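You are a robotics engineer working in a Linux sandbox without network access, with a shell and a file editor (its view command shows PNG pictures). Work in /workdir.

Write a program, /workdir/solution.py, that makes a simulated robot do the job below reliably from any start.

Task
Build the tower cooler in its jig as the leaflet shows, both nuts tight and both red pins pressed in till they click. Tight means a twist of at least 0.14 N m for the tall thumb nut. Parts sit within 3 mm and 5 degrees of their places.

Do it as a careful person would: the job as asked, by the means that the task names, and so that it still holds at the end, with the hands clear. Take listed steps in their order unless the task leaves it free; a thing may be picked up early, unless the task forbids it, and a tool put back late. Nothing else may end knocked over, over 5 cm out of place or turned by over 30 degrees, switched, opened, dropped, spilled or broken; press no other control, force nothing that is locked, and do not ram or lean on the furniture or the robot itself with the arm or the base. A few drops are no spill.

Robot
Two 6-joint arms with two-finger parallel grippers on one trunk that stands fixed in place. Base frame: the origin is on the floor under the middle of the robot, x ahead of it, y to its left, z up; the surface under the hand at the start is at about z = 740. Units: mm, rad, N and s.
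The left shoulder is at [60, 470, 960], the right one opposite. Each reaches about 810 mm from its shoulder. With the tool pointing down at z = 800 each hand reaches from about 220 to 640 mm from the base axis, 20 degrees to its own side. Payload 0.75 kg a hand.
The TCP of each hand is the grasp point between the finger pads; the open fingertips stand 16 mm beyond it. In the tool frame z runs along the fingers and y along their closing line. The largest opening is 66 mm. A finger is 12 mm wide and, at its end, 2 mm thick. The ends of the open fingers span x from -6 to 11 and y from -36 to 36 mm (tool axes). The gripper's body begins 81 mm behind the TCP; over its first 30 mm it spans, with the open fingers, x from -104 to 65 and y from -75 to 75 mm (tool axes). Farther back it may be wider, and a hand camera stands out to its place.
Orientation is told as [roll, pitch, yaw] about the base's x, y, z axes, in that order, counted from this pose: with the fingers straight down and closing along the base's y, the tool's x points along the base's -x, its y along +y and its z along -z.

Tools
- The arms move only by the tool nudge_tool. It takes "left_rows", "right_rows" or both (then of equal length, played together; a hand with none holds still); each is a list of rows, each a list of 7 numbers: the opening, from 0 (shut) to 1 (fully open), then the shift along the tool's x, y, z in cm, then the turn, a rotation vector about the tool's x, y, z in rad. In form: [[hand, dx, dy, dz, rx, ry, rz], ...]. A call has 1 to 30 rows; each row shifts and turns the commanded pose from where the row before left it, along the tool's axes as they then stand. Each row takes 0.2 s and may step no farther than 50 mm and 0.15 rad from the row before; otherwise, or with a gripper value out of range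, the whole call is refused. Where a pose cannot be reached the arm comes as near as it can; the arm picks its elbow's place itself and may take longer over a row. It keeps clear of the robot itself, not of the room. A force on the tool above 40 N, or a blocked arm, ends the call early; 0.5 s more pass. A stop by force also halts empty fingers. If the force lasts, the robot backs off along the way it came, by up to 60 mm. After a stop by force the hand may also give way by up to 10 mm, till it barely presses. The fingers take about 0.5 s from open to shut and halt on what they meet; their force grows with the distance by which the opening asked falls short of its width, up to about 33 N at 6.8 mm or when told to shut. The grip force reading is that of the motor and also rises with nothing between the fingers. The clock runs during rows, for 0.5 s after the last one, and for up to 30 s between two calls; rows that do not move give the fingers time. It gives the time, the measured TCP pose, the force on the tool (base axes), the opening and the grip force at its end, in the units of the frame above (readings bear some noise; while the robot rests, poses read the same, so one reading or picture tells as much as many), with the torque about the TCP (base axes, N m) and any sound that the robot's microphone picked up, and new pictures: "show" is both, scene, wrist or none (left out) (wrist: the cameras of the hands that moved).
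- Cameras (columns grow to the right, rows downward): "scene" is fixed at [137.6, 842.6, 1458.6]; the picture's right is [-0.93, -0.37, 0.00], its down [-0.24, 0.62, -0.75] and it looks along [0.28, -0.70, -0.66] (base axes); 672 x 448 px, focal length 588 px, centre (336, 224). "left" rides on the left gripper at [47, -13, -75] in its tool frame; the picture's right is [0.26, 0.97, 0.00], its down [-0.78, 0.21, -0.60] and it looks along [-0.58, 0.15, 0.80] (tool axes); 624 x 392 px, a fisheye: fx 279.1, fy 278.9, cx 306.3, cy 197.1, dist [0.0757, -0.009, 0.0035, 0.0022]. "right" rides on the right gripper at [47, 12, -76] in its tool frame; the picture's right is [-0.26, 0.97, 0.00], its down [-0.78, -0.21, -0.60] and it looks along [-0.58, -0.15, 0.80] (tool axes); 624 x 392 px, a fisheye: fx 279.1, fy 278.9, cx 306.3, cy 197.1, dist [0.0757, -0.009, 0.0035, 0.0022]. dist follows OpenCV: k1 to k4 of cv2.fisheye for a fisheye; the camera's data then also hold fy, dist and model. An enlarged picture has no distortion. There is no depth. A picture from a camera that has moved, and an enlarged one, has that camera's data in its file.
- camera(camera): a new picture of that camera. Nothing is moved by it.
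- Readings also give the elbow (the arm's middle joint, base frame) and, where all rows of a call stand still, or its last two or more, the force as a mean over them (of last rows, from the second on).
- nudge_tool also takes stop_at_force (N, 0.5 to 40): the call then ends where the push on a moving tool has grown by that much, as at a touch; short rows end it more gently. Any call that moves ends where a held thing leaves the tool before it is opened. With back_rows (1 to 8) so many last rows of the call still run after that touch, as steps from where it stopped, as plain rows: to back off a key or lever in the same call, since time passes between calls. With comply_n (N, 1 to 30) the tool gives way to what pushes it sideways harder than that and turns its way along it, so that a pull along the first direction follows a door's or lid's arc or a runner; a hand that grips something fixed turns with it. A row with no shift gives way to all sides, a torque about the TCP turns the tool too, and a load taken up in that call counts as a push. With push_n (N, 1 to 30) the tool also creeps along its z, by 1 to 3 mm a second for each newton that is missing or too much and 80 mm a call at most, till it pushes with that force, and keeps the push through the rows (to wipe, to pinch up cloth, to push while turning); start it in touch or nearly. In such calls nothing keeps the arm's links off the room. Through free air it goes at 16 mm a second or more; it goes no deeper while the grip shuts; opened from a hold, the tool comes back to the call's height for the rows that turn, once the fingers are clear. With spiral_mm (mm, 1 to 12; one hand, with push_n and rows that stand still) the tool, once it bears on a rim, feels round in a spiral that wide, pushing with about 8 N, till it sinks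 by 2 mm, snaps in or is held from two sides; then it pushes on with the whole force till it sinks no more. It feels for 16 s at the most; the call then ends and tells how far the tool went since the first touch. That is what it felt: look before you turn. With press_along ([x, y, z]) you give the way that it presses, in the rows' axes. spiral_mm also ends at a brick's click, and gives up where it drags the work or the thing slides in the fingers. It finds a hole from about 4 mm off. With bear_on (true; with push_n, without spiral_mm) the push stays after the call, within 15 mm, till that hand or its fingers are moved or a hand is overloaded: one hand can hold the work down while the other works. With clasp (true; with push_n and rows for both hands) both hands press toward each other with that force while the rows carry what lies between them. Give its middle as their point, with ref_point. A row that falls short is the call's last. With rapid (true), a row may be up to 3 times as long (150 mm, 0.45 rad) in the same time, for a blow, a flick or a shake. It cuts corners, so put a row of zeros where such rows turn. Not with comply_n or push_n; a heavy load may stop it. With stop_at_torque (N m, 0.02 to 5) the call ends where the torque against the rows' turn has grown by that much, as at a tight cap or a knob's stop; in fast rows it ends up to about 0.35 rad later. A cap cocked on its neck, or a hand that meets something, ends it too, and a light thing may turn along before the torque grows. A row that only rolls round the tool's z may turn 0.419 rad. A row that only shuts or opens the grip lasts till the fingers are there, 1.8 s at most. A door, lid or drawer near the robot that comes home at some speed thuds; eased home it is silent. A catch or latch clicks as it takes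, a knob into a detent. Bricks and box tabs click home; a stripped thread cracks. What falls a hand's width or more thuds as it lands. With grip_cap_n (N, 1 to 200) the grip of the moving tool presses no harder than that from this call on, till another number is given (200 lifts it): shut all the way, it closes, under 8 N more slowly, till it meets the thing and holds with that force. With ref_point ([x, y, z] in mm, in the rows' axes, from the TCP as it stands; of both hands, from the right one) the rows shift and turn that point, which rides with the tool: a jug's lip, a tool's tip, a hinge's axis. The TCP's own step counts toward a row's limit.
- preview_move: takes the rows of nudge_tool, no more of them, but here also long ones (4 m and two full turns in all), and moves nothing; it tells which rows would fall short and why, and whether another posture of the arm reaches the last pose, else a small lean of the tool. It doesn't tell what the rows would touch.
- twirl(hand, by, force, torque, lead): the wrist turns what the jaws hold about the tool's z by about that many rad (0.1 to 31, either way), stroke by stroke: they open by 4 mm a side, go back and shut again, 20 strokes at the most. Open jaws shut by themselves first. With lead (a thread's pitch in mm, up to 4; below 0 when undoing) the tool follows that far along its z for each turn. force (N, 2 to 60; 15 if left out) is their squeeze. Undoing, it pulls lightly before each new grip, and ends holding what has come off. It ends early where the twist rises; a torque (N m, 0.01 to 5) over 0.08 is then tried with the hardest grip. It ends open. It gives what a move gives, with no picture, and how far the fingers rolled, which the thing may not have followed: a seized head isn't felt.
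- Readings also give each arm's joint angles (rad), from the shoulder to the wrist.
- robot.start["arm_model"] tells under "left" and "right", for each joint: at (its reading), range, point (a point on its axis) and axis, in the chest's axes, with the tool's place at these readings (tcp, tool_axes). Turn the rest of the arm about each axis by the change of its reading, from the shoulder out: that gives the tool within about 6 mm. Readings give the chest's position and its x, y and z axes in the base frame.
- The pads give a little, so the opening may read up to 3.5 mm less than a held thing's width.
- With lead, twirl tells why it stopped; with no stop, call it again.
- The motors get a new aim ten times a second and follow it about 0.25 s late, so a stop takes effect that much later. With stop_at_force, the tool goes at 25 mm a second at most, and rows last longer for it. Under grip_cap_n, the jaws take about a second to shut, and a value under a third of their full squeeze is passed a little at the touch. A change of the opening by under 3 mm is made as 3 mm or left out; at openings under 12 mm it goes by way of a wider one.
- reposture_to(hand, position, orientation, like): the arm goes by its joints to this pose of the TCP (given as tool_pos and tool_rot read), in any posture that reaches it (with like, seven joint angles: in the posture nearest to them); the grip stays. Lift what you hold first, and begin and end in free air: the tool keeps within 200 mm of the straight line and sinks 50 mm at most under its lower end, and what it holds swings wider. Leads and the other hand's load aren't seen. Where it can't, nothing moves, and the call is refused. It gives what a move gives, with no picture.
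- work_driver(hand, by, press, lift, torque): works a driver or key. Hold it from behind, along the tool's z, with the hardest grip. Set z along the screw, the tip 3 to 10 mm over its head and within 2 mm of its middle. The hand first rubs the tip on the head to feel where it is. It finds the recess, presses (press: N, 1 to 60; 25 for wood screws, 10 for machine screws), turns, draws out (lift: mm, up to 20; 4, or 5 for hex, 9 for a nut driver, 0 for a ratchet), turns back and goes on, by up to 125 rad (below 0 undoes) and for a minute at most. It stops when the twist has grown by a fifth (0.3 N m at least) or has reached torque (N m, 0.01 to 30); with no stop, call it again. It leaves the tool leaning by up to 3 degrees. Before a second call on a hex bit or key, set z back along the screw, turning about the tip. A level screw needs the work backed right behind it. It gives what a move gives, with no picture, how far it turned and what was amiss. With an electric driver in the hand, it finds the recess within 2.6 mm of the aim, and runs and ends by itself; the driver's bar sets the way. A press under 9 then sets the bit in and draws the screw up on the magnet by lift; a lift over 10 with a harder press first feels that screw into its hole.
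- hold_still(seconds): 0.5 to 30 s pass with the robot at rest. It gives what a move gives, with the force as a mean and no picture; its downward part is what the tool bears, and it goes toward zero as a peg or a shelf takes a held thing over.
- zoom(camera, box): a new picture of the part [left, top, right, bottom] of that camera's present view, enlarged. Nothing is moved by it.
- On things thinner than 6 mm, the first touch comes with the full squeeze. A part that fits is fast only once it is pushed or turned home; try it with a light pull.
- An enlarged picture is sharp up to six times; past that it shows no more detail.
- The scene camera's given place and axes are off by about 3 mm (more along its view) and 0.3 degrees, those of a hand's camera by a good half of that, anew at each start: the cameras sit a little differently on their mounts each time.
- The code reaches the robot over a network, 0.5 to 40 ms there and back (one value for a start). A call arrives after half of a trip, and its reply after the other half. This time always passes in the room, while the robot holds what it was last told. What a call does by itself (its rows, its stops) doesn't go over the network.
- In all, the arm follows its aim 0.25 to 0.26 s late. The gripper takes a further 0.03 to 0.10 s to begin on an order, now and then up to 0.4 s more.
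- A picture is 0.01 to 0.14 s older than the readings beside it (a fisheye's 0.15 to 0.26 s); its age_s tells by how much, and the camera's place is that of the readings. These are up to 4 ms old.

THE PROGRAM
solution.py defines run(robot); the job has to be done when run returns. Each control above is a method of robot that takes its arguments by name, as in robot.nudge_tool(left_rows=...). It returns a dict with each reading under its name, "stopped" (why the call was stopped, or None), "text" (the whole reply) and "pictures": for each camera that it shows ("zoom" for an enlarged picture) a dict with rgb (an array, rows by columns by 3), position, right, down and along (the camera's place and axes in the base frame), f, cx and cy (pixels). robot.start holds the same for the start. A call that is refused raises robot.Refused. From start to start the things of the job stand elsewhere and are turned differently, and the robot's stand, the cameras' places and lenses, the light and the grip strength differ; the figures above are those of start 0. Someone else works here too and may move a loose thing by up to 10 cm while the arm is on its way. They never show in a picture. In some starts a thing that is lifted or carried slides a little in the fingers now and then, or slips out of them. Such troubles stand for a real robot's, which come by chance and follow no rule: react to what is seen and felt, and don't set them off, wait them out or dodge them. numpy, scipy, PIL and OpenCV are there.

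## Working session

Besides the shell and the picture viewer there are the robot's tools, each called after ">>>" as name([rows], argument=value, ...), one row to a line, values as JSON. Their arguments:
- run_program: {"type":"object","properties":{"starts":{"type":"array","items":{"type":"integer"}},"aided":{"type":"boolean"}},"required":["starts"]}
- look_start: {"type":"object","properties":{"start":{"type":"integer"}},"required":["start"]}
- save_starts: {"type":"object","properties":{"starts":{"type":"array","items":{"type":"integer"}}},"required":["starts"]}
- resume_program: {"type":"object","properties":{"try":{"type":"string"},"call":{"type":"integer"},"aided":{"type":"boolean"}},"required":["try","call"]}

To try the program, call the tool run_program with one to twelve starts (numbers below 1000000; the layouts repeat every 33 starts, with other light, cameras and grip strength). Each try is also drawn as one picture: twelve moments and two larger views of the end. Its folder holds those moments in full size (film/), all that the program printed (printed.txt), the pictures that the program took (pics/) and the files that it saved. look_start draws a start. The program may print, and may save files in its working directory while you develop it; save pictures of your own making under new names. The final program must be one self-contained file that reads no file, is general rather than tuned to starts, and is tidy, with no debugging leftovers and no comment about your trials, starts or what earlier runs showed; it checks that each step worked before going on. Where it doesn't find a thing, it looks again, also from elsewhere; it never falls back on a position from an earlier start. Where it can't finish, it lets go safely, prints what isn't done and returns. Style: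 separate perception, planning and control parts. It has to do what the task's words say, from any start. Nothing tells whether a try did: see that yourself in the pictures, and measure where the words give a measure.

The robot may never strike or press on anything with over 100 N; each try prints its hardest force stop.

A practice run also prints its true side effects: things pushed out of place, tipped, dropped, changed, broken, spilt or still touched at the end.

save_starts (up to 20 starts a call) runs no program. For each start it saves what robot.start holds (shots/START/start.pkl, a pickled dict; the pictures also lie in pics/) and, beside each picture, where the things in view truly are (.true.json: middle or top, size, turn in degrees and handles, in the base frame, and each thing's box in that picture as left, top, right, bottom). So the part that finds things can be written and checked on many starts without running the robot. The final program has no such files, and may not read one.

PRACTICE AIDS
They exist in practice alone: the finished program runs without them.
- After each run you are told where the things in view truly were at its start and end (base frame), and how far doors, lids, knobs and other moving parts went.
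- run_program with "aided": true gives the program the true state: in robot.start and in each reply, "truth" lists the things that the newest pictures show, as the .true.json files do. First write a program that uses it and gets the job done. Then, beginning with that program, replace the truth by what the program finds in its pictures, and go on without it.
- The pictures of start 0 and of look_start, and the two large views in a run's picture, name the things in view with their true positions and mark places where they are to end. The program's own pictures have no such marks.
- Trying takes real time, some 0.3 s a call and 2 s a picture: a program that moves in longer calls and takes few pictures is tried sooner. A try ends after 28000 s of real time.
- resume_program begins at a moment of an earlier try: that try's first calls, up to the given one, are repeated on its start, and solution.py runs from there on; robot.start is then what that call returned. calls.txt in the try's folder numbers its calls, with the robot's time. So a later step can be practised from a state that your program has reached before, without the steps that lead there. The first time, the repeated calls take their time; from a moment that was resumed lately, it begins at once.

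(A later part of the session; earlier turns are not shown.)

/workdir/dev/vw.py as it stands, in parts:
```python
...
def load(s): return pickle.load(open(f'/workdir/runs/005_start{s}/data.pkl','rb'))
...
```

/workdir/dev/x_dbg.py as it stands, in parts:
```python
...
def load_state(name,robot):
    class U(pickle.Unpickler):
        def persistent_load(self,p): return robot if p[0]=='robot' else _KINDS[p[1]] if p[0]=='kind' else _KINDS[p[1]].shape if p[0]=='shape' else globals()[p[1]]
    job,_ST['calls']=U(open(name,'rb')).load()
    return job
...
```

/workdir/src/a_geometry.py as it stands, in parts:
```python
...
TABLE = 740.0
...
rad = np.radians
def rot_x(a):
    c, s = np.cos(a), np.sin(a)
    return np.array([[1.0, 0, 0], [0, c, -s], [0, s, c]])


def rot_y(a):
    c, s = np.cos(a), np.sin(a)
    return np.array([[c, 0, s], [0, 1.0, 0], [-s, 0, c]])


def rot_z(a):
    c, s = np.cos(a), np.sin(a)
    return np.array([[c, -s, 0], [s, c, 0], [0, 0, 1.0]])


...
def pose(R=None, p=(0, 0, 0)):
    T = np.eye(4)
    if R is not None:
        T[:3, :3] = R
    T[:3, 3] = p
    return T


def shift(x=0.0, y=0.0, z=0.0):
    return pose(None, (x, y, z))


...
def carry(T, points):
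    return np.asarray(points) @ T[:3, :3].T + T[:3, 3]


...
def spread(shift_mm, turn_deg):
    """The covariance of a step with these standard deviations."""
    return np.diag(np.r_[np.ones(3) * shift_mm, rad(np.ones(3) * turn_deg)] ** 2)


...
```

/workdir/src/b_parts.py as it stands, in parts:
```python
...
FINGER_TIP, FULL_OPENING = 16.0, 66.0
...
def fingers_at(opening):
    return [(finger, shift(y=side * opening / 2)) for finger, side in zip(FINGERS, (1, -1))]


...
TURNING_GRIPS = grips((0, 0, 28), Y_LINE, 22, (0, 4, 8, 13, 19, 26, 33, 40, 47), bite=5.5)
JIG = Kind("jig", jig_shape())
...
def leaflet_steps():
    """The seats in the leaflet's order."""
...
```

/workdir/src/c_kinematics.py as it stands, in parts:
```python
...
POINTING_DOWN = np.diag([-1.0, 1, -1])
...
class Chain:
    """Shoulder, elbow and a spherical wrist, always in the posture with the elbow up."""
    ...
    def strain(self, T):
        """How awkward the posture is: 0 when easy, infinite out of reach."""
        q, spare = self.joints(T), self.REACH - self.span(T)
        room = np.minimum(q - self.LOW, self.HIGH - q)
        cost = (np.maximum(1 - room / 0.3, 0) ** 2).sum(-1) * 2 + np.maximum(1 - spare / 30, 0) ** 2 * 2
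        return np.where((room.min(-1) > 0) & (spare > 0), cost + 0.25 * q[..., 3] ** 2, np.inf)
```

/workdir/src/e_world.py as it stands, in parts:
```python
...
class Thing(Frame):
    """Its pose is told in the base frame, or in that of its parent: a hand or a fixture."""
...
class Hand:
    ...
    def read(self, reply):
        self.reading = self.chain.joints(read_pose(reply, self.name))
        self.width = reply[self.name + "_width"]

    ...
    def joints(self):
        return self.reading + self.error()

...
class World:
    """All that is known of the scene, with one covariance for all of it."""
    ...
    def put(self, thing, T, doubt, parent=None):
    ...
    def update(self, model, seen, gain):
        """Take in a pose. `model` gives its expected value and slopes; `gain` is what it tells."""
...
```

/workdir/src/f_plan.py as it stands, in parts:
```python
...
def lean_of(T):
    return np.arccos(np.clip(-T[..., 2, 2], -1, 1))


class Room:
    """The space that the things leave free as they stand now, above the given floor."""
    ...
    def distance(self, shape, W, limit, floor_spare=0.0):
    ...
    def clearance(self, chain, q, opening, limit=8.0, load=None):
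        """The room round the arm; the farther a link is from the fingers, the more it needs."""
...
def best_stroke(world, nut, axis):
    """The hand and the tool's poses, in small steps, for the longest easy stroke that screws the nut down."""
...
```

```bash
cd /workdir/dev; cat >> lib.py <<'E'
def load_ck(path):
    g=globals(); src=open('/workdir/dev/x_dbg.py').read(); keep={k:g[k] for k in ('debug','debug_view','show') if k in g}
    exec(src,g); g.update(keep); return load_state(path,None)
E
cat > t4.py <<'E'
import lib
from lib import *
job=load_ck('../runs/011_start7/ck_06.pkl'); world=job.world; arm,thing,seat,target=job.exp
world.put(thing,shift(z=6)@seat.T,spread(1,1),job.jig)
room=Room(world,[thing]); axis=job.jig.T@seat.T
for g in TURNING_GRIPS[::2]:
    tools=np.array([axis@pose(rot_z(-rad(20)*k))@g.T for k in range(18)]); ch=world.hands[1].chain
    print(np.degrees(lean_of(g.T)).round(),ch.strain(tools).round(1),np.array([room.clearance(ch,ch.joints(T),32,9) for T in tools]).round(0))
print(best_stroke(world,thing,axis)[0])
E
python3 t4.py
```

```text
0.0 [inf inf inf inf inf inf inf inf inf inf inf inf inf inf inf inf inf inf] [-3. -6. -6. -5. -6. -1.  4.  4.  7.  3. -5. -6. -5. -6. -6.  1.  1.  1.]
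4.0 [inf inf inf inf inf inf inf inf inf inf inf inf inf inf inf inf inf inf] [ 3. -6. -6. -1. -1.  2.  6.  4.  5.  5. -5. -6. -7. -7. -4. -2.  0.  3.]
8.0 [inf inf inf inf inf 2.7 inf inf 2.6 inf inf inf inf inf inf inf inf inf] [ 1. -3. -7.  3.  4.  3.  6.  3.  4.  5. -3. -6. -7. -4. -6. -7. -2. -1.]
13.0 [inf inf inf inf 2.  0.6 inf inf 0.6 1.8 inf inf inf inf inf inf inf inf] [ 1.  1. -6.  8.  3. -1.  7.  0.  0. -1.  1. -6. -4. -8. -8. -3. -7. -1.]
19.0 [inf inf inf inf 0.6 0.  1.8 inf 0.  0.5 inf inf inf inf inf inf inf inf] [-0.  1. -5.  9.  3. -5. -1. -1. -4. -5. -4. -6. -7. -6. -7. -6. -6. -7.]
26.0 [inf inf inf 3.1 0.2 0.  1.1 1.6 0.  0.1 2.6 inf inf inf inf inf inf inf] [-4. -0. -0.  9.  4. -7. -3. -5. -5. -7. -5. -7. -5. -7. -6. -6. -6. -4.]
33.0 [inf inf inf 2.5 0.1 0.1 0.2 0.6 0.1 0.1 2.  inf inf inf inf inf inf inf] [ -6.   1.   0.   9.   4.  -7.  -5. -10. -13.  -5. -13.  -8.  -7.  -3. -15.  -2.  -9.  -5.]
40.0 [inf inf inf 2.3 0.2 0.2 1.2 1.3 0.2 0.2 1.8 inf inf inf inf inf inf inf] [ -1.  -4.  -2.   9.   4.  -7.  -6.  -9. -13.  -6. -14.  -5.  -3.  -7. -10.  -7. -15. -14.]
47.0 [inf inf inf 2.5 0.3 0.4 inf inf 0.4 0.3 1.9 inf inf inf inf inf inf inf] [ -6.  -3.  -1.   9.   4.  -7.  -7. -15. -13.  -7. -14.  -6.  -3.  -5. -14.  -5.  -9. -10.]
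None
```

```bash
cd /workdir/dev; cat > t4.py <<'E'
import lib
from lib import *
job=load_ck('../runs/011_start7/ck_06.pkl'); world=job.world; arm,thing,seat,target=job.exp
world.put(thing,shift(z=6)@seat.T,spread(1,1),job.jig)
room=Room(world,[thing]); axis=job.jig.T@seat.T
for g in TURNING_GRIPS[3::2]:
    tools=np.array([axis@pose(rot_z(-rad(10)*k))@g.T for k in range(5,22)]); ch=world.hands[1].chain
    print(np.degrees(lean_of(g.T)).round(),ch.strain(tools).round(1),'\n    ',np.array([room.clearance(ch,ch.joints(T),32,9) for T in tools]).round(0))
    print('    fingers',np.array([min(room.distance(s,T@U,9,3) for s,U in fingers_at(32)) for T in tools]).round(0))
E
python3 t4.py; python3 -c "
import pickle
d=pickle.load(open('/workdir/shots/0/start.pkl','rb')); print([j['range'] for j in d['arm_model']['right']['joints']] if 'joints' in d['arm_model']['right'] else d['arm_model']['right'])"; ls ../v | head -80
```

```text
4.0 [inf inf inf inf inf inf inf inf inf inf inf inf inf inf inf inf inf] 
     [-3. -1. -0. -1. -4. -3.  3.  3. -2. -3. -3. -3. -2. -2. -6. -6. -5.]
    fingers [ 9.  9.  7.  4. -1. -0.  5.  9.  9.  9.  7.  4. -1.  1. -3.  2.  6.]
8.0 [inf inf inf inf inf 2.7 2.3 2.  1.9 2.  2.2 2.6 3.3 inf inf inf inf] 
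     [-1.  3.  5.  4. -1. -3.  0.  0. -3. -6. -7. -7. -4. -3. -3. -3. -4.]
    fingers [ 9.  9.  7.  4. -1. -3.  0.  4.  9.  9.  7.  4. -2. -3. -2.  2.  6.]
13.0 [inf inf inf 2.  1.1 0.6 0.3 0.2 0.2 0.2 0.3 0.6 1.  1.8 3.2 inf inf] 
     [  1.   8.   5.   3.  -1.  -6.  -3.  -3.  -4. -11.  -8.  -8.  -3.  -5.  -3.  -8. -10.]
    fingers [ 9.  9.  7.  4. -1. -6. -3.  0.  7.  9.  7.  0. -3. -6. -3.  1.  6.]
19.0 [inf inf 1.8 0.6 0.1 0.  0.  0.  0.  0.  0.  0.  0.1 0.5 1.5 inf inf] 
     [  2.   9.   6.   3.  -1.  -7.  -6.  -2.  -6.  -5. -15. -15.  -6.  -6.  -6. -15. -15.]
    fingers [ 9.  9.  7.  4. -1. -7. -6. -2.  6.  9.  7. -1. -6. -6. -6. -1.  6.]
26.0 [inf 3.1 0.8 0.2 0.  0.  0.  0.  0.  0.  0.  0.  0.  0.1 0.6 2.6 inf] 
     [  5.   9.   7.   4.  -1.  -7.  -7.  -3.  -6.  -5. -15. -16.  -7.  -7.  -7. -16. -16.]
    fingers [ 9.  9.  7.  4. -1. -7. -7. -3.  0.  6.  7. -1. -7. -7. -7. -1.  6.]
33.0 [inf 2.5 0.5 0.1 0.1 0.1 0.1 0.1 0.1 0.1 0.  0.1 0.1 0.1 0.4 2.  inf] 
     [  9.   9.   7.   4.  -1.  -7.  -7.  -5.  -3.  -5. -15. -15.  -7.  -6.  -7. -16. -16.]
    fingers [ 9.  9.  7.  4. -1. -7. -7. -5. -3.  3.  7. -1. -7. -6. -7. -1.  6.]
40.0 [inf 2.3 0.5 0.2 0.2 0.2 0.3 1.2 1.8 1.3 0.4 0.2 0.2 0.2 0.4 1.8 inf] 
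     [  9.   9.   8.   4.  -1.  -7.  -7.  -7.  -5. -14. -13. -14.  -5.  -7.  -5. -14. -13.]
    fingers [ 9.  9.  8.  4. -1. -7. -7. -7. -5.  3.  7. -1. -5. -7. -5. -1.  7.]
47.0 [inf 2.5 0.6 0.3 0.3 0.4 0.9 inf inf inf 1.1 0.4 0.3 0.3 0.5 1.9 inf] 
     [  9.   9.   9.   4.  -1.  -7.  -7.  -7.  -7. -15. -16. -16.  -5.  -7.  -6. -16. -15.]
    fingers [ 9.  9.  9.  4. -1. -7. -7. -7. -7.  0.  8. -1. -5. -7. -6. -1.  7.]
{'at': [0.90792, 0.3084, 0.0, 1.39347, -0.00035, 1.45211, 0.90513], 'range': [[-3.05433, 3.05433], [-1.81514, 1.22173], [0.0, 0.0], [0.03491, 3.10669], [-3.05433, 3.05433], [-1.8326, 2.19911], [-3.05433, 3.05433]], 'point': [[60.0, -470.0, -48.1], [60.0, -470.0, 0.0], [60.0, -470.0, 0.0], [151.0, -353.5, 267.8], [273.0, -197.2, 241.6], [334.0, -119.1, 228.6], [333.2, -120.1, 123.8]], 'axis': [[0.0, 0.0, 1.0], [-0.7882, 0.6154, 0.0], [0.0, 0.0, 0.0], [-0.7882, 0.6154, 0.0], [0.6102, 0.7814, -0.1307], [-0.7882, 0.6154, -0.0003], [-0.0074, -0.01, -0.9999]], 'slides': [False, False, False, False, False, False, False], 'tcp': [332.6, -121.1, 28.8], 'tool_axes': [[-1.0, -0.0019, 0.0066], [-0.002, 0.9999, -0.01], [-0.0066, -0.01, -0.9999]]}
a.png
al.png
b.png
base.png
big0.png
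block.png
bridge.png
cover.png
cu.png
fan.png
jig.png
leaf.png
leaf1.png
leaf2.png
leaf3.png
m.png
m0.png
m12.png
m18.png
m6.png
nut.png
o0.png
o12.png
parts.png
rack.png
s1.png
s16.png
s17.png
s3.png
s5.png
s8.png
```

```bash
cd /workdir/dev; cat > t5.py <<'E'
from lib import *
import sys
st=pickle.load(open('../shots/0/start.pkl','rb'))
Chain.REACH=602; Chain.LOW=np.array([-2.9,-1.7,.2,-2.7,.2,-2.97]); Chain.HIGH=np.array([2.9,1.2,2.8,2.7,2.08,2.97])
def scene(x,y):
    w=World(st); J=shift(x,y,TABLE); jig=w.put(Thing(JIG,J),J,spread(1,1))
    for s in leaflet_steps()[:5]: w.put(Thing(s.kind,s.T),shift(z=1.2)@s.T,spread(1,1),jig)
    return w,J
for (x,y) in ((410,0),(460,-50),(460,0),(510,0),(510,-100)):
  w,J=scene(x,y); room=Room(w); ch=w.hands[1].chain
  c=carry(J,(56,0,27.2+28.5))
  al=np.arange(-48,49,4); be=np.arange(-12,13,4); ps=np.arange(0,360,6)
  C=np.full((len(ps),len(al),len(be)),-99.)
  for i,p in enumerate(ps):
    for j,a in enumerate(al):
      for k,b in enumerate(be):
        T=pose(rot_z(rad(p))@rot_x(rad(b))@rot_y(rad(a))@POINTING_DOWN,c)@shift(z=4-FINGER_TIP)
        if np.isfinite(ch.strain(T)): C[i,j,k]=room.clearance(ch,ch.joints(T),27,5)
  print('jig',x,y)
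  for bm in (0,4,8,12):
    b=C[:,:,np.abs(be)<=bm].max((1,2))
    print(' tilt',bm,''.join('.' if v<-50 else '#' if v<-2 else '-' if v<0 else str(int(v)) for v in b))
E
python3 t5.py
```

```text
jig 410 0
 tilt 0 #-------01220#-145555.....#01-02255550.#55541145555.....####
 tilt 4 #------113320#15555555...3201143555552#0555425555555...#--##
 tilt 8 41223412345201555555555553255555555552#55554555555555420---2
 tilt 12 53453453455214555555555555555555555552-555555555555555552254
jig 460 -50
 tilt 0 #-------01220#-14555.....#441-522555#.#55554114555.....#####
 tilt 4 122----11332311555555...1444255555551#0555542555555...#--0#-
 tilt 8 1222341234323155555555542444555555551#555554555555553310-0-2
 tilt 12 334234234432345555555555545555555555125555555555555555102224
jig 460 0
 tilt 0 ##############-145..........####-0-34#.-31##-145..........##
 tilt 4 #########-####15555.........####13454##5320#15555.........##
 tilt 8 ########--###0455555.......####-13454##53200455552.......###
 tilt 12 #######---##-35555554....#####0355554#2532035555550....#####
jig 510 0
 tilt 0 ##############-...............#######.######-...............
 tilt 4 ##############1#.............###############1#.............#
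 tilt 8 #############01#-............##############01##............#
 tilt 12 ############-31#-...........##############-31##...........##
jig 510 -100
 tilt 0 ##------012-##-145.......#431-0-255#.#555530-145.......#####
 tilt 4 ##-----10121-#15555.....-3431143555-#555555315555.....##--##
 tilt 8 -1----110122014555553333134315555550#5555553455554333310--#-
 tilt 12 -112-121222204555555533313435555555015555554555555333310---1
```

```bash
cd /workdir; ls; ls src dev runs; wc -l src/*.py dev/*.py
```

```text
dev
pics
resume.txt
runs
shots
solution.py
src
start0
v
dev:
build.py
fit_al.pkl
fit_base.pkl
fit_block.pkl
fit_bridge.pkl
fit_cover.pkl
fit_cu.pkl
fit_fan.pkl
fit_jig.pkl
fit_nut.pkl
fit_rack.pkl
k1.py
kin0.py
kinfit.py
lg
lib.py
m2.py
meas.py
mont.py
ortho.py
ovm.py
shapefit.py
shapes0.py
stitch.py
t1.py
t2.py
t3.py
t4.py
t5.py
vw.py
x_dbg.py
x_fric.py
x_nut.py
x_nut2.py
x_run1.py
x_survey.py

runs:
002_start0
003_start0
004_start0
005_start0
005_start1
005_start7
006_start1
006_start16
006_start17
006_start3
006_start5
006_start8
007_start1
008_start1
008_start5
008_start7
009_start1
009_start5
009_start7
010_start7
011_start7
012_start7

src:
a_geometry.py
b_parts.py
c_kinematics.py
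d_edges.py
e_world.py
e_x_find.py
f_plan.py
g_arm.py
h_scout.py
i_job.py
   235 src/a_geometry.py
   222 src/b_parts.py
    76 src/c_kinematics.py
   165 src/d_edges.py
   194 src/e_world.py
   275 src/e_x_find.py
   289 src/f_plan.py
   152 src/g_arm.py
   146 src/h_scout.py
   249 src/i_job.py
     7 dev/build.py
    16 dev/k1.py
    39 dev/kin0.py
    44 dev/kinfit.py
    40 dev/lib.py
    36 dev/m2.py
    15 dev/meas.py
    24 dev/mont.py
    21 dev/ortho.py
    13 dev/ovm.py
    70 dev/shapefit.py
    81 dev/shapes0.py
    22 dev/stitch.py
     8 dev/t1.py
    23 dev/t2.py
    32 dev/t3.py
     9 dev/t4.py
    22 dev/t5.py
    19 dev/vw.py
    75 dev/x_dbg.py
    22 dev/x_fric.py
    15 dev/x_nut.py
    27 dev/x_nut2.py
    13 dev/x_run1.py
    48 dev/x_survey.py
  2744 total
```

```bash
cd /workdir; cat src/a_geometry.py src/b_parts.py
```

```text
import itertools

import cv2
import numpy as np
from scipy.spatial import ConvexHull
from scipy.spatial.transform import Rotation

cv2.setNumThreads(1)

# =====================================================================================
# Geometry (mm, rad; a pose is a 4 x 4 matrix)
# =====================================================================================

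TABLE = 740.0
UP = np.array([0.0, 0.0, 1.0])
rad = np.radians


def rot_x(a):
    c, s = np.cos(a), np.sin(a)
    return np.array([[1.0, 0, 0], [0, c, -s], [0, s, c]])


def rot_y(a):
    c, s = np.cos(a), np.sin(a)
    return np.array([[c, 0, s], [0, 1.0, 0], [-s, 0, c]])


def rot_z(a):
    c, s = np.cos(a), np.sin(a)
    return np.array([[c, -s, 0], [s, c, 0], [0, 0, 1.0]])


def rot_vec(v):
    return cv2.Rodrigues(np.asarray(v, float))[0]


def vec_of(R):
    return Rotation.from_matrix(R).as_rotvec()


def pose(R=None, p=(0, 0, 0)):
    T = np.eye(4)
    if R is not None:
        T[:3, :3] = R
    T[:3, 3] = p
    return T


def shift(x=0.0, y=0.0, z=0.0):
    return pose(None, (x, y, z))


def inv(T):
    return pose(T[:3, :3].T, -T[:3, :3].T @ T[:3, 3])


def carry(T, points):
    return np.asarray(points) @ T[:3, :3].T + T[:3, 3]


def step(v):
    """The pose of a small step: a shift and a rotation vector."""
    return pose(rot_vec(v[3:]), v[:3])


def gap(A, B):
    """The step, in A's axes, that leads from A to B."""
    D = inv(A) @ B
    return np.r_[D[:3, 3], vec_of(D[:3, :3])]


def blend(A, B, t):
    return A @ step(gap(A, B) * t)


def skew(v):
    return np.array([[0, -v[2], v[1]], [v[2], 0, -v[0]], [-v[1], v[0], 0]])


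def adjoint(T):
    """Turns a step told in T's own axes into one told in the axes that T is given in."""
    R = T[:3, :3]
    return np.block([[R, skew(T[:3, 3]) @ R], [np.zeros((3, 3)), R]])


def norm(v):
    return float(np.sqrt(np.dot(v, v)))


def unit(v):
    return np.asarray(v, float) / (np.linalg.norm(v, axis=-1, keepdims=True) + 1e-12)


def wrap(a):
    return (a + np.pi) % (2 * np.pi) - np.pi


def across(axis):
    """Two unit vectors at right angles to the axis and to each other."""
    u = unit(np.cross(axis, (1.0, 0, 0) if abs(axis[0]) < 0.9 else (0, 1.0, 0)))
    return u, np.cross(axis, u)


def spread(shift_mm, turn_deg):
    """The covariance of a step with these standard deviations."""
    return np.diag(np.r_[np.ones(3) * shift_mm, rad(np.ones(3) * turn_deg)] ** 2)


def patch(a, b, c, pitch):
    """Points on a triangle, no farther apart than the pitch."""
    a, b, c = min(((a, b, c), (b, c, a), (c, a, b)), key=lambda t: norm(t[2] - t[1]))
    along, over = (np.linspace(0, 1, int(length / pitch) + 2) for length in (max(norm(b - a), norm(c - a)), norm(c - b)))
    return (a + along[:, None, None] * (b - a + over[:, None] * (c - b))).reshape(-1, 3)


class Shape:
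    """A rigid body: convex solids that hide and block, and the outlines that a camera sees."""

    FACES = 14

    def __init__(self):
        self.hulls, self.lines, self.rods = [], [], []

    def hull(self, points):
        self.hulls.append(np.asarray(points, float))
        return self

    def line(self, *points):
        self.lines += [(a, b) for a, b in zip(points, points[1:])]
        return self

    def prism(self, outline, axis, lo, hi, open_below=False, drawn=True):
        """A convex outline pushed along an axis; open_below leaves out its lowest edges."""
        a, b = (np.insert(np.array(outline, float), axis, v, axis=1) for v in (lo, hi))
        floor = min(a[:, 2].min(), b[:, 2].min())
        for p, q in zip(np.r_[a, b, a], np.r_[np.roll(a, 1, 0), np.roll(b, 1, 0), b]):
            if drawn and not (open_below and max(p[2], q[2]) < floor + 1e-6):
                self.line(p, q)
        return self.hull(np.r_[a, b])

    def box(self, x, y, z, **how):
        """Each extent is a pair of limits, or a half width about the middle."""
        x, y, z = ((-v, v) if np.isscalar(v) else v for v in (x, y, z))
        return self.prism([(x[0], y[0]), (x[1], y[0]), (x[1], y[1]), (x[0], y[1])], 2, *z, **how)

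    def ring(self, centre, radius, axis=(0, 0, 1.0), sides=16):
        u, v = across(unit(axis))
        a = np.linspace(0, 2 * np.pi, sides + 1)[:, None]
        radius = radius / np.cos(np.pi / sides)
        return self.line(*(np.array(centre) + radius * (np.cos(a) * u + np.sin(a) * v)))

    def rod(self, a, b, radius, end_radius=None):
        """A cylinder or cone, whose outline depends on the view."""
        a, b = np.array(a, float), np.array(b, float)
        end_radius = radius if end_radius is None else end_radius
        self.rods.append(np.r_[a, b, radius, end_radius])
        u, v = across(unit(b - a))
        t = np.linspace(0, 2 * np.pi, 12, endpoint=False)[:, None]
        ring = np.cos(t) * u + np.sin(t) * v
        return self.hull(np.r_[a + radius * ring, b + end_radius * ring])

    def add(self, other, T):
        """Take over another shape's solids and outlines, placed at T."""
        self.hulls += [carry(T, h) for h in other.hulls]
        self.lines += [(carry(T, a), carry(T, b)) for a, b in other.lines]
        self.rods += [np.r_[carry(T, r[:3]), carry(T, r[3:6]), r[6:]] for r in other.rods]
        return self

    def done(self, pitch=3.5):
        """Work out the face planes, the bounds and a cloud of points on the surface."""
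        self.segments = np.array(self.lines, float).reshape(-1, 2, 3)
        self.planes = np.tile([0, 0, 0, -1e4], (len(self.hulls), self.FACES, 1)).astype(float)
        cloud = []
        for planes, corners in zip(self.planes, self.hulls):
            hull = ConvexHull(corners)
            faces = hull.equations[np.unique(hull.equations.round(2) + 0.0, axis=0, return_index=True)[1]]
            planes[:len(faces)] = faces[:self.FACES]
            cloud += [patch(*triangle, 0.8 * pitch) for triangle in corners[hull.simplices]]
        cloud = np.concatenate(self.hulls + cloud)
        self.cloud = cloud[np.unique((cloud / pitch).round() @ (1, 1e3, 1e6), return_index=True)[1]]
        self.corners = np.concatenate(self.hulls)
        self.lows = np.array([h.min(0) for h in self.hulls])
        self.highs = np.array([h.max(0) for h in self.hulls])
        self.middle = (self.lows.min(0) + self.highs.max(0)) / 2
        self.radius = float(np.linalg.norm(self.corners - self.middle, axis=1).max())
        return self

    def outline(self, eye):
        """All straight pieces of edges and of the rods' contours, seen from the eye."""
        if not self.rods:
            return self.segments
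        rods = np.array(self.rods)
        a, b = rods[:, :3], rods[:, 3:6]
        axis = unit(b - a)
        to_eye = eye - a - axis * ((eye - a) * axis).sum(1, keepdims=True)
        away = np.linalg.norm(to_eye, axis=1, keepdims=True) + 1e-9
        taper = (rods[:, 7:] - rods[:, 6:7]) / np.linalg.norm(b - a, axis=1, keepdims=True)
        c = np.clip((rods[:, 6:7] + taper * ((eye - a) * axis).sum(1, keepdims=True)) / away, -1, 1)
        sides = [(c * to_eye + s * np.sqrt(1 - c * c) * np.cross(axis, to_eye)) / away for s in (1, -1)]
        pieces = [np.stack([a + rods[:, 6:7] * n, b + rods[:, 7:] * n], 1) for n in sides]
        return np.concatenate([self.segments, *pieces])

    def hides(self, eye, points, margin=-0.2):
        """Which of the points the solids, grown by the margin, hide from the eye."""
        hidden = np.zeros(len(points), bool)
        rays = points - eye
        rays[np.abs(rays) < 1e-6] = 1e-6
        t0 = (self.lows[:, None] - margin - eye) / rays
        t1 = (self.highs[:, None] + margin - eye) / rays
        enter, leave = np.minimum(t0, t1).max(2), np.maximum(t0, t1).min(2)
        solid, ray = np.nonzero((enter < leave) & (enter < 1) & (leave > 0))
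        if len(ray):
            planes = self.planes[solid]
            height = planes[..., :3] @ eye + planes[..., 3] - margin
            slope = np.einsum("ijk,ik->ij", planes[..., :3], rays[ray])
            slope[np.abs(slope) < 1e-9] = 1e-9
            t = -height / slope
            enter = np.where(slope < 0, t, 0).max(1)
            leave = np.where(slope > 0, t, 1).min(1)
            hidden[ray[np.maximum(enter, 0) < np.minimum(leave, 1)]] = True
        return hidden

    def distance(self, points, limit):
        """About the least distance of the points from the solids, up to the limit."""
        points = points[((points > self.lows.min(0) - limit) & (points < self.highs.max(0) + limit)).all(1)]
        near = ((points > self.lows[:, None] - limit) & (points < self.highs[:, None] + limit)).all(2)
        solid, point = np.nonzero(near)
        if not len(point):
            return limit
        planes = self.planes[solid]
        heights = np.einsum("ijk,ik->ij", planes[..., :3], points[point]) + planes[..., 3]
        boxed = np.maximum(self.lows[solid] - points[point], points[point] - self.highs[solid])
        outside = np.where(boxed.max(1) > 0, np.linalg.norm(np.maximum(boxed, 0), axis=1), -np.inf)
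        return min(limit, float(np.maximum(heights.max(1), outside).min()))


# =====================================================================================
# The things of the job: their shapes, where they can be gripped and where they belong
# =====================================================================================

def twice(half):
    return Shape().add(half, pose()).add(half, pose(rot_z(np.pi)))


def comb(shape, slots, half_slot, half_length, y, z, bevel=(0.0, 0.0)):
    """Teeth along x, with slots between them whose mouths are bevelled."""
    sides = [-half_length, *(x + s * half_slot for x in slots for s in (-1, 1)), half_length]
    for a, b in zip(sides[::2], sides[1::2]):
        left = [(a + bevel[0], z[1]), (a, z[1] - bevel[1])] if a > -half_length and bevel[0] else [(a, z[1])]
        right = [(b, z[1] - bevel[1]), (b - bevel[0], z[1])] if b < half_length and bevel[0] else [(b, z[1])]
        shape.prism([(a, z[0]), (b, z[0]), *right, *left], 1, *y)
    return shape


PIPE_PLACES = (-16.0, 0.0, 16.0)
RACK_PLACES = (-37.0, 0.0, 37.0)
LEG, STUD, PEG, PIPE_LENGTH = 32.0, 56.0, 17.0, 109.0
PACK_HEIGHT, JIG_TOP = 9.0, 46.0


def jig_shape():
    half = Shape().prism([(66.2, 5.6), (76.1, 5.6), (76.1, 14.8), (69, 14.8), (66.2, 7.3)], 1, -16, 16)
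    half.prism([(35.5, 5.6), (42.1, 5.6), (42.1, JIG_TOP), (37.1, JIG_TOP), (35.5, 41.6)], 0, -27, 27)
    comb(half, PIPE_PLACES, 3.25, 27, (20.5, 35.5), (5.6, JIG_TOP), (1.7, 2.9))
    return twice(half.box(11.6, (55, 76.7), (0, 1.3), open_below=True)).box(80, 55.1, (0.5, 5.5))


def rack_shape():
    half = comb(Shape().box(46.8, (35.6, 42), (4, 35.7)), RACK_PLACES, 4.0, 46.8, (20.5, 35.6), (4, 35.7))
    return twice(half.box(11.6, (45, 66.7), (0, 1.3), open_below=True)).box(49.8, 45, (0, 4))


def block_shape():
    half = Shape().box(11.6, (38.8, 60.5), (0, 1.3), open_below=True).ring((0, 21.4, 15.5), 3.0)
    return twice(half).box(12.5, 38.8, (0, 15.5))


def leaflet_shape():
    """The origin is the middle of the board's foot; it leans back along x."""
    board = Shape().box((0, 3), 215, (0, 380))
    return Shape().add(board, pose(rot_y(rad(28.5)))).box((0, 200), 215, (0, 3), drawn=False)


def base_shape():
    half = Shape().box((25.3, 66), 11.6, (0, 3.5)).rod((STUD, 0, 3.5), (STUD, 0, 30), 2.75).ring((STUD, 0, 31), 2.1)
    for y in (20, -20):
        half.line((0, y, 0), (25.3, y, 0), (25.3, y, 9.2))
    block = twice(half).box(25.3, 20, (0, 9.2), drawn=False)
    return comb(block, PIPE_PLACES, 3.1, 25.3, (-20, 20), (9.2, 14.2), (1.0, 2.8))


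def pipe_shape():
    bend = [(0, LEG - 11.2 * (1 - np.sin(a)), 14.2 - 11.2 * np.cos(a)) for a in np.linspace(0, np.pi / 2, 4)]
    half, path = Shape(), [(0, 0, 3), *bend, (0, LEG, 101.2)]
    for a, b in zip(path, path[1:]):
        half.rod(a, b, 2.85)
    return twice(half.rod(path[-1], (0, LEG, PIPE_LENGTH), 2.85, 0.8))


def bridge_shape():
    half = Shape().box((46, 66), 11.9, (0, 10.6)).ring((STUD, 0, 15.5), 3.55)
    return twice(half).box(66, 14.8, (10.6, 15.5)).box(20.9, 14, (15.5, 35.7))


def nut_shape():
    shape = Shape().rod((0, 0, 0), (0, 0, 19.3), 6.8).rod((0, 0, 20), (0, 0, 32.3), 10.8)
    for z, radius in ((0, 6.8), (0, 3.2), (20, 10.8), (32.3, 10.8), (33, 3.2)):
        shape.ring((0, 0, z), radius)
    return shape


def plate_shape(height, hole):
    shape = Shape().box(25, 45, (0, height))
    for x, y in itertools.product(PIPE_PLACES, (-LEG, LEG)):
        shape.ring((x, y, height), hole)
    return shape


def cover_shape():
    half = Shape().ring((PEG, 0, 8), 2.85)
    for y in (-15, 15):
        half.rod((PEG, y, 8), (PEG, y, 13), 2.45).rod((PEG, y, 13), (PEG, y, 16), 2.45, 1.0)
    return plate_shape(8.0, 3.55).add(twice(half), pose())


def fan_shape():
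    """The lip points along -x."""
    shape = Shape().box(7.4, 30, (0, 60.3)).box((-25.9, 7.4), 22.3, (60.6, 63.7)).box((0.5, 7.4), 14, (63.7, 81.5))
    for y in (-15.1, 0, 15.1):
        shape.ring((-16.5, y, 63.7), 2.9)
    return shape.ring((-7.4, 0, 30), 28.2, (1, 0, 0), 32).ring((7.4, 0, 30), 28.2, (1, 0, 0), 32)


def pin_shape():
    shape = Shape().rod((0, 0, 0), (0, 0, 4), 1.0, 2.4).rod((0, 0, 4), (0, 0, 11), 2.4).rod((0, 0, 12), (0, 0, 25), 7.5)
    return shape.ring((0, 0, 12), 7.5).ring((0, 0, 25), 7.5)


FINGER_TIP, FULL_OPENING = 16.0, 66.0
CAMERA_PLACES = ((47.0, 12.5, -75.5), (47.0, -12.5, -75.5))


def finger_shape():
    """The finger on the tool's +y side, shut."""
    tip = [(x, y, FINGER_TIP) for x in (-5.5, 5.5) for y in (0, 2)]
    root = [(x, y, -44) for x in (-23, 23) for y in (2.5, 21)]
    knuckle = [(x, y, z) for x in (-23, 31) for y in (2.5, 22) for z in (-44, -58)]
    return Shape().hull(tip + root).hull(knuckle).box(20, (2.5, 22), (-72, -58), drawn=False)


def palm_shape():
    """The rest of the gripper: rail, camera, bracket and wrist."""
    shape = Shape().box((-22, 27), 75, (-100, -72)).box((20, 68), 24, (-96, -68)).box((-106, 0), 24, (-150, -98))
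    return shape.rod((0, 0, -100), (0, 0, -135), 30).rod((0, 0, -135), (0, 0, -235), 42)


FINGERS = [finger_shape().done(), Shape().add(finger_shape(), np.diag([1.0, -1, 1, 1])).done()]
PALM = palm_shape().done()
FOREARM = Shape().rod((0, 0, 0), (0, 0, 300), 40).done()


def fingers_at(opening):
    return [(finger, shift(y=side * opening / 2)) for finger, side in zip(FINGERS, (1, -1))]


class Grip:
    """The tool's pose in a part's axes, the width between the pads, and how little it is liked."""

    def __init__(self, T, width, cost):
        self.T, self.width, self.cost = T, width, cost


def grips(spot, closing, width, leans, bite=0.0, cost=0.0, down=(0, 0, -1.0)):
    """Grips that lean by these degrees about the closing line.

    The fingertips end `bite` beyond the spot; without one, their lower corners are level with it."""
    found, closing, down = [], np.array(closing, float), np.array(down, float)
    for lean in rad(np.array(leans, float)):
        z = rot_vec(closing * lean) @ down
        tip = spot + (bite * z if bite else -5.5 * abs(np.sin(lean)) * down)
        for y in (closing, -closing):
            found.append(Grip(pose(np.c_[np.cross(y, z), y, z], tip - FINGER_TIP * z), width, cost))
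    return found


class Kind:
    """`turns` counts the turns about z that leave the shape as it was; `rests` are its poses on a table."""

    def __init__(self, name, shape, count=1, turns=2, rests=(pose(),), holds=(), pitch=3.5):
        self.name, self.shape, self.count, self.rests = name, shape.done(pitch), count, rests
        self.twins = np.array([pose(rot_z(2 * np.pi * k / turns)) for k in range(turns)])
        self.round = turns > 2
        self.foot = self.shape.cloud[self.shape.cloud[:, 2] < 12][::3]
        self.grips = [Grip(grip.T, grip.width, grip.cost + 8 * self.hidden_in(grip) ** 2) for grip in holds]

    def hidden_in(self, grip):
        """How much of the part's foot the fingers hide from the hand's camera."""
        seen = [np.any([finger.hides(carry(inv(U), eye), carry(inv(grip.T @ U), self.foot), 1.0)
                        for finger, U in fingers_at(grip.width)], axis=0) for eye in CAMERA_PLACES]
        return np.mean(seen)

    def __repr__(self):
        return self.name


def lying(height, tilt=90.0):
    return pose(rot_y(rad(tilt)), (0, 0, height))


X_LINE, Y_LINE = (1, 0, 0), (0, 1, 0)
LEANS = (0, -7, 7, -14, 14, -21, 21, -28, 28, -35, 35, -42, 42)
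PLATE_GRIPS = [g for y in (0, -12, 12) for g in grips((0, y, 1.2), X_LINE, 50, LEANS, cost=abs(y) / 8)]

TURNING_GRIPS = grips((0, 0, 28), Y_LINE, 22, (0, 4, 8, 13, 19, 26, 33, 40, 47), bite=5.5)

JIG = Kind("jig", jig_shape())
RACK = Kind("pipe rack", rack_shape())
BLOCK = Kind("pin block", block_shape())
LEAFLET = Kind("leaflet", leaflet_shape(), turns=1, pitch=12)
BASE = Kind("base", base_shape(), holds=[
    g for y in (0, -6, 6, -11, 11) for g in grips((0, y, 5.5), X_LINE, 50.6, LEANS, cost=abs(y) / 8)])
PIPE = Kind("heat pipe", pipe_shape(), 3, rests=(lying(2.85),), holds=grips((0, LEG, 90), Y_LINE, 6, LEANS, bite=10))
BRIDGE = Kind("bridge", bridge_shape(), holds=[
    g for z in (22, 27) for g in grips((0, 0, z), X_LINE, 42, LEANS, cost=(z - 22) / 8)])
NUT = Kind("thumb nut", nut_shape(), 2, 24, (lying(6.7, 78.5),), grips((0, 0, 26.5), Y_LINE, 22, range(0, 91, 5), bite=5))
COPPER_PACK = Kind("copper pack", plate_shape(8.4, 3.35), 2, holds=PLATE_GRIPS)
ALUMINIUM_PACK = Kind("aluminium pack", plate_shape(8.4, 3.35), 5, holds=PLATE_GRIPS)
COVER = Kind("cover", cover_shape(), holds=PLATE_GRIPS)
FAN = Kind("fan", fan_shape(), 2, 1, holds=grips((4, 0, 66.5), X_LINE, 7, LEANS) + grips((4, 0, 66.5), Y_LINE, 28, LEANS, cost=1))
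PIN = Kind("red pin", pin_shape(), 2, 24, (lying(7.5),), grips((0, 0, 19), Y_LINE, 15, range(0, 91, 5), bite=3))
FIXTURES = (JIG, RACK, BLOCK, LEAFLET)
PLATES = (COPPER_PACK, ALUMINIUM_PACK, COVER)
PARTS = (BASE, PIPE, BRIDGE, NUT, *PLATES, FAN, PIN)


class Seat:
    """Where a part belongs in the jig.

    It first meets its guides `entry` above that, and may be let go `short` above it, to slide home."""

    def __init__(self, kind, x, z, entry, short=0.0, yaw=0.0, aside=0.0):
        self.kind, self.T, self.entry, self.short, self.aside = kind, pose(rot_z(yaw), (x, 0, z)), entry, short, aside


def leaflet_steps():
    """The seats in the leaflet's order."""
    pipe_foot = 15.2
    tips, cover = pipe_foot + PIPE_LENGTH, JIG_TOP + 7 * PACK_HEIGHT
    plates = [COPPER_PACK] * 2 + [ALUMINIUM_PACK] * 5 + [COVER]
    return [Seat(BASE, 0, 6, JIG_TOP - 6, 6),
            *(Seat(PIPE, x, pipe_foot, JIG_TOP - pipe_foot, 6) for x in PIPE_PLACES[::-1]),
            Seat(BRIDGE, 0, 10.5, 26.5, 14),
            *(Seat(NUT, x, 26, 11) for x in (STUD, -STUD)),
            *(Seat(kind, 0, z, tips - z, min(20, cover - z)) for kind, z in zip(plates, JIG_TOP + PACK_HEIGHT * np.arange(8))),
            *(Seat(FAN, side * (PEG + 16.5), cover + 8 - 60.6, 8, yaw=yaw, aside=side * 5) for side, yaw in ((1, 0), (-1, np.pi))),
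            *(Seat(PIN, side * PEG, cover, 11) for side in (1, -1))]
```

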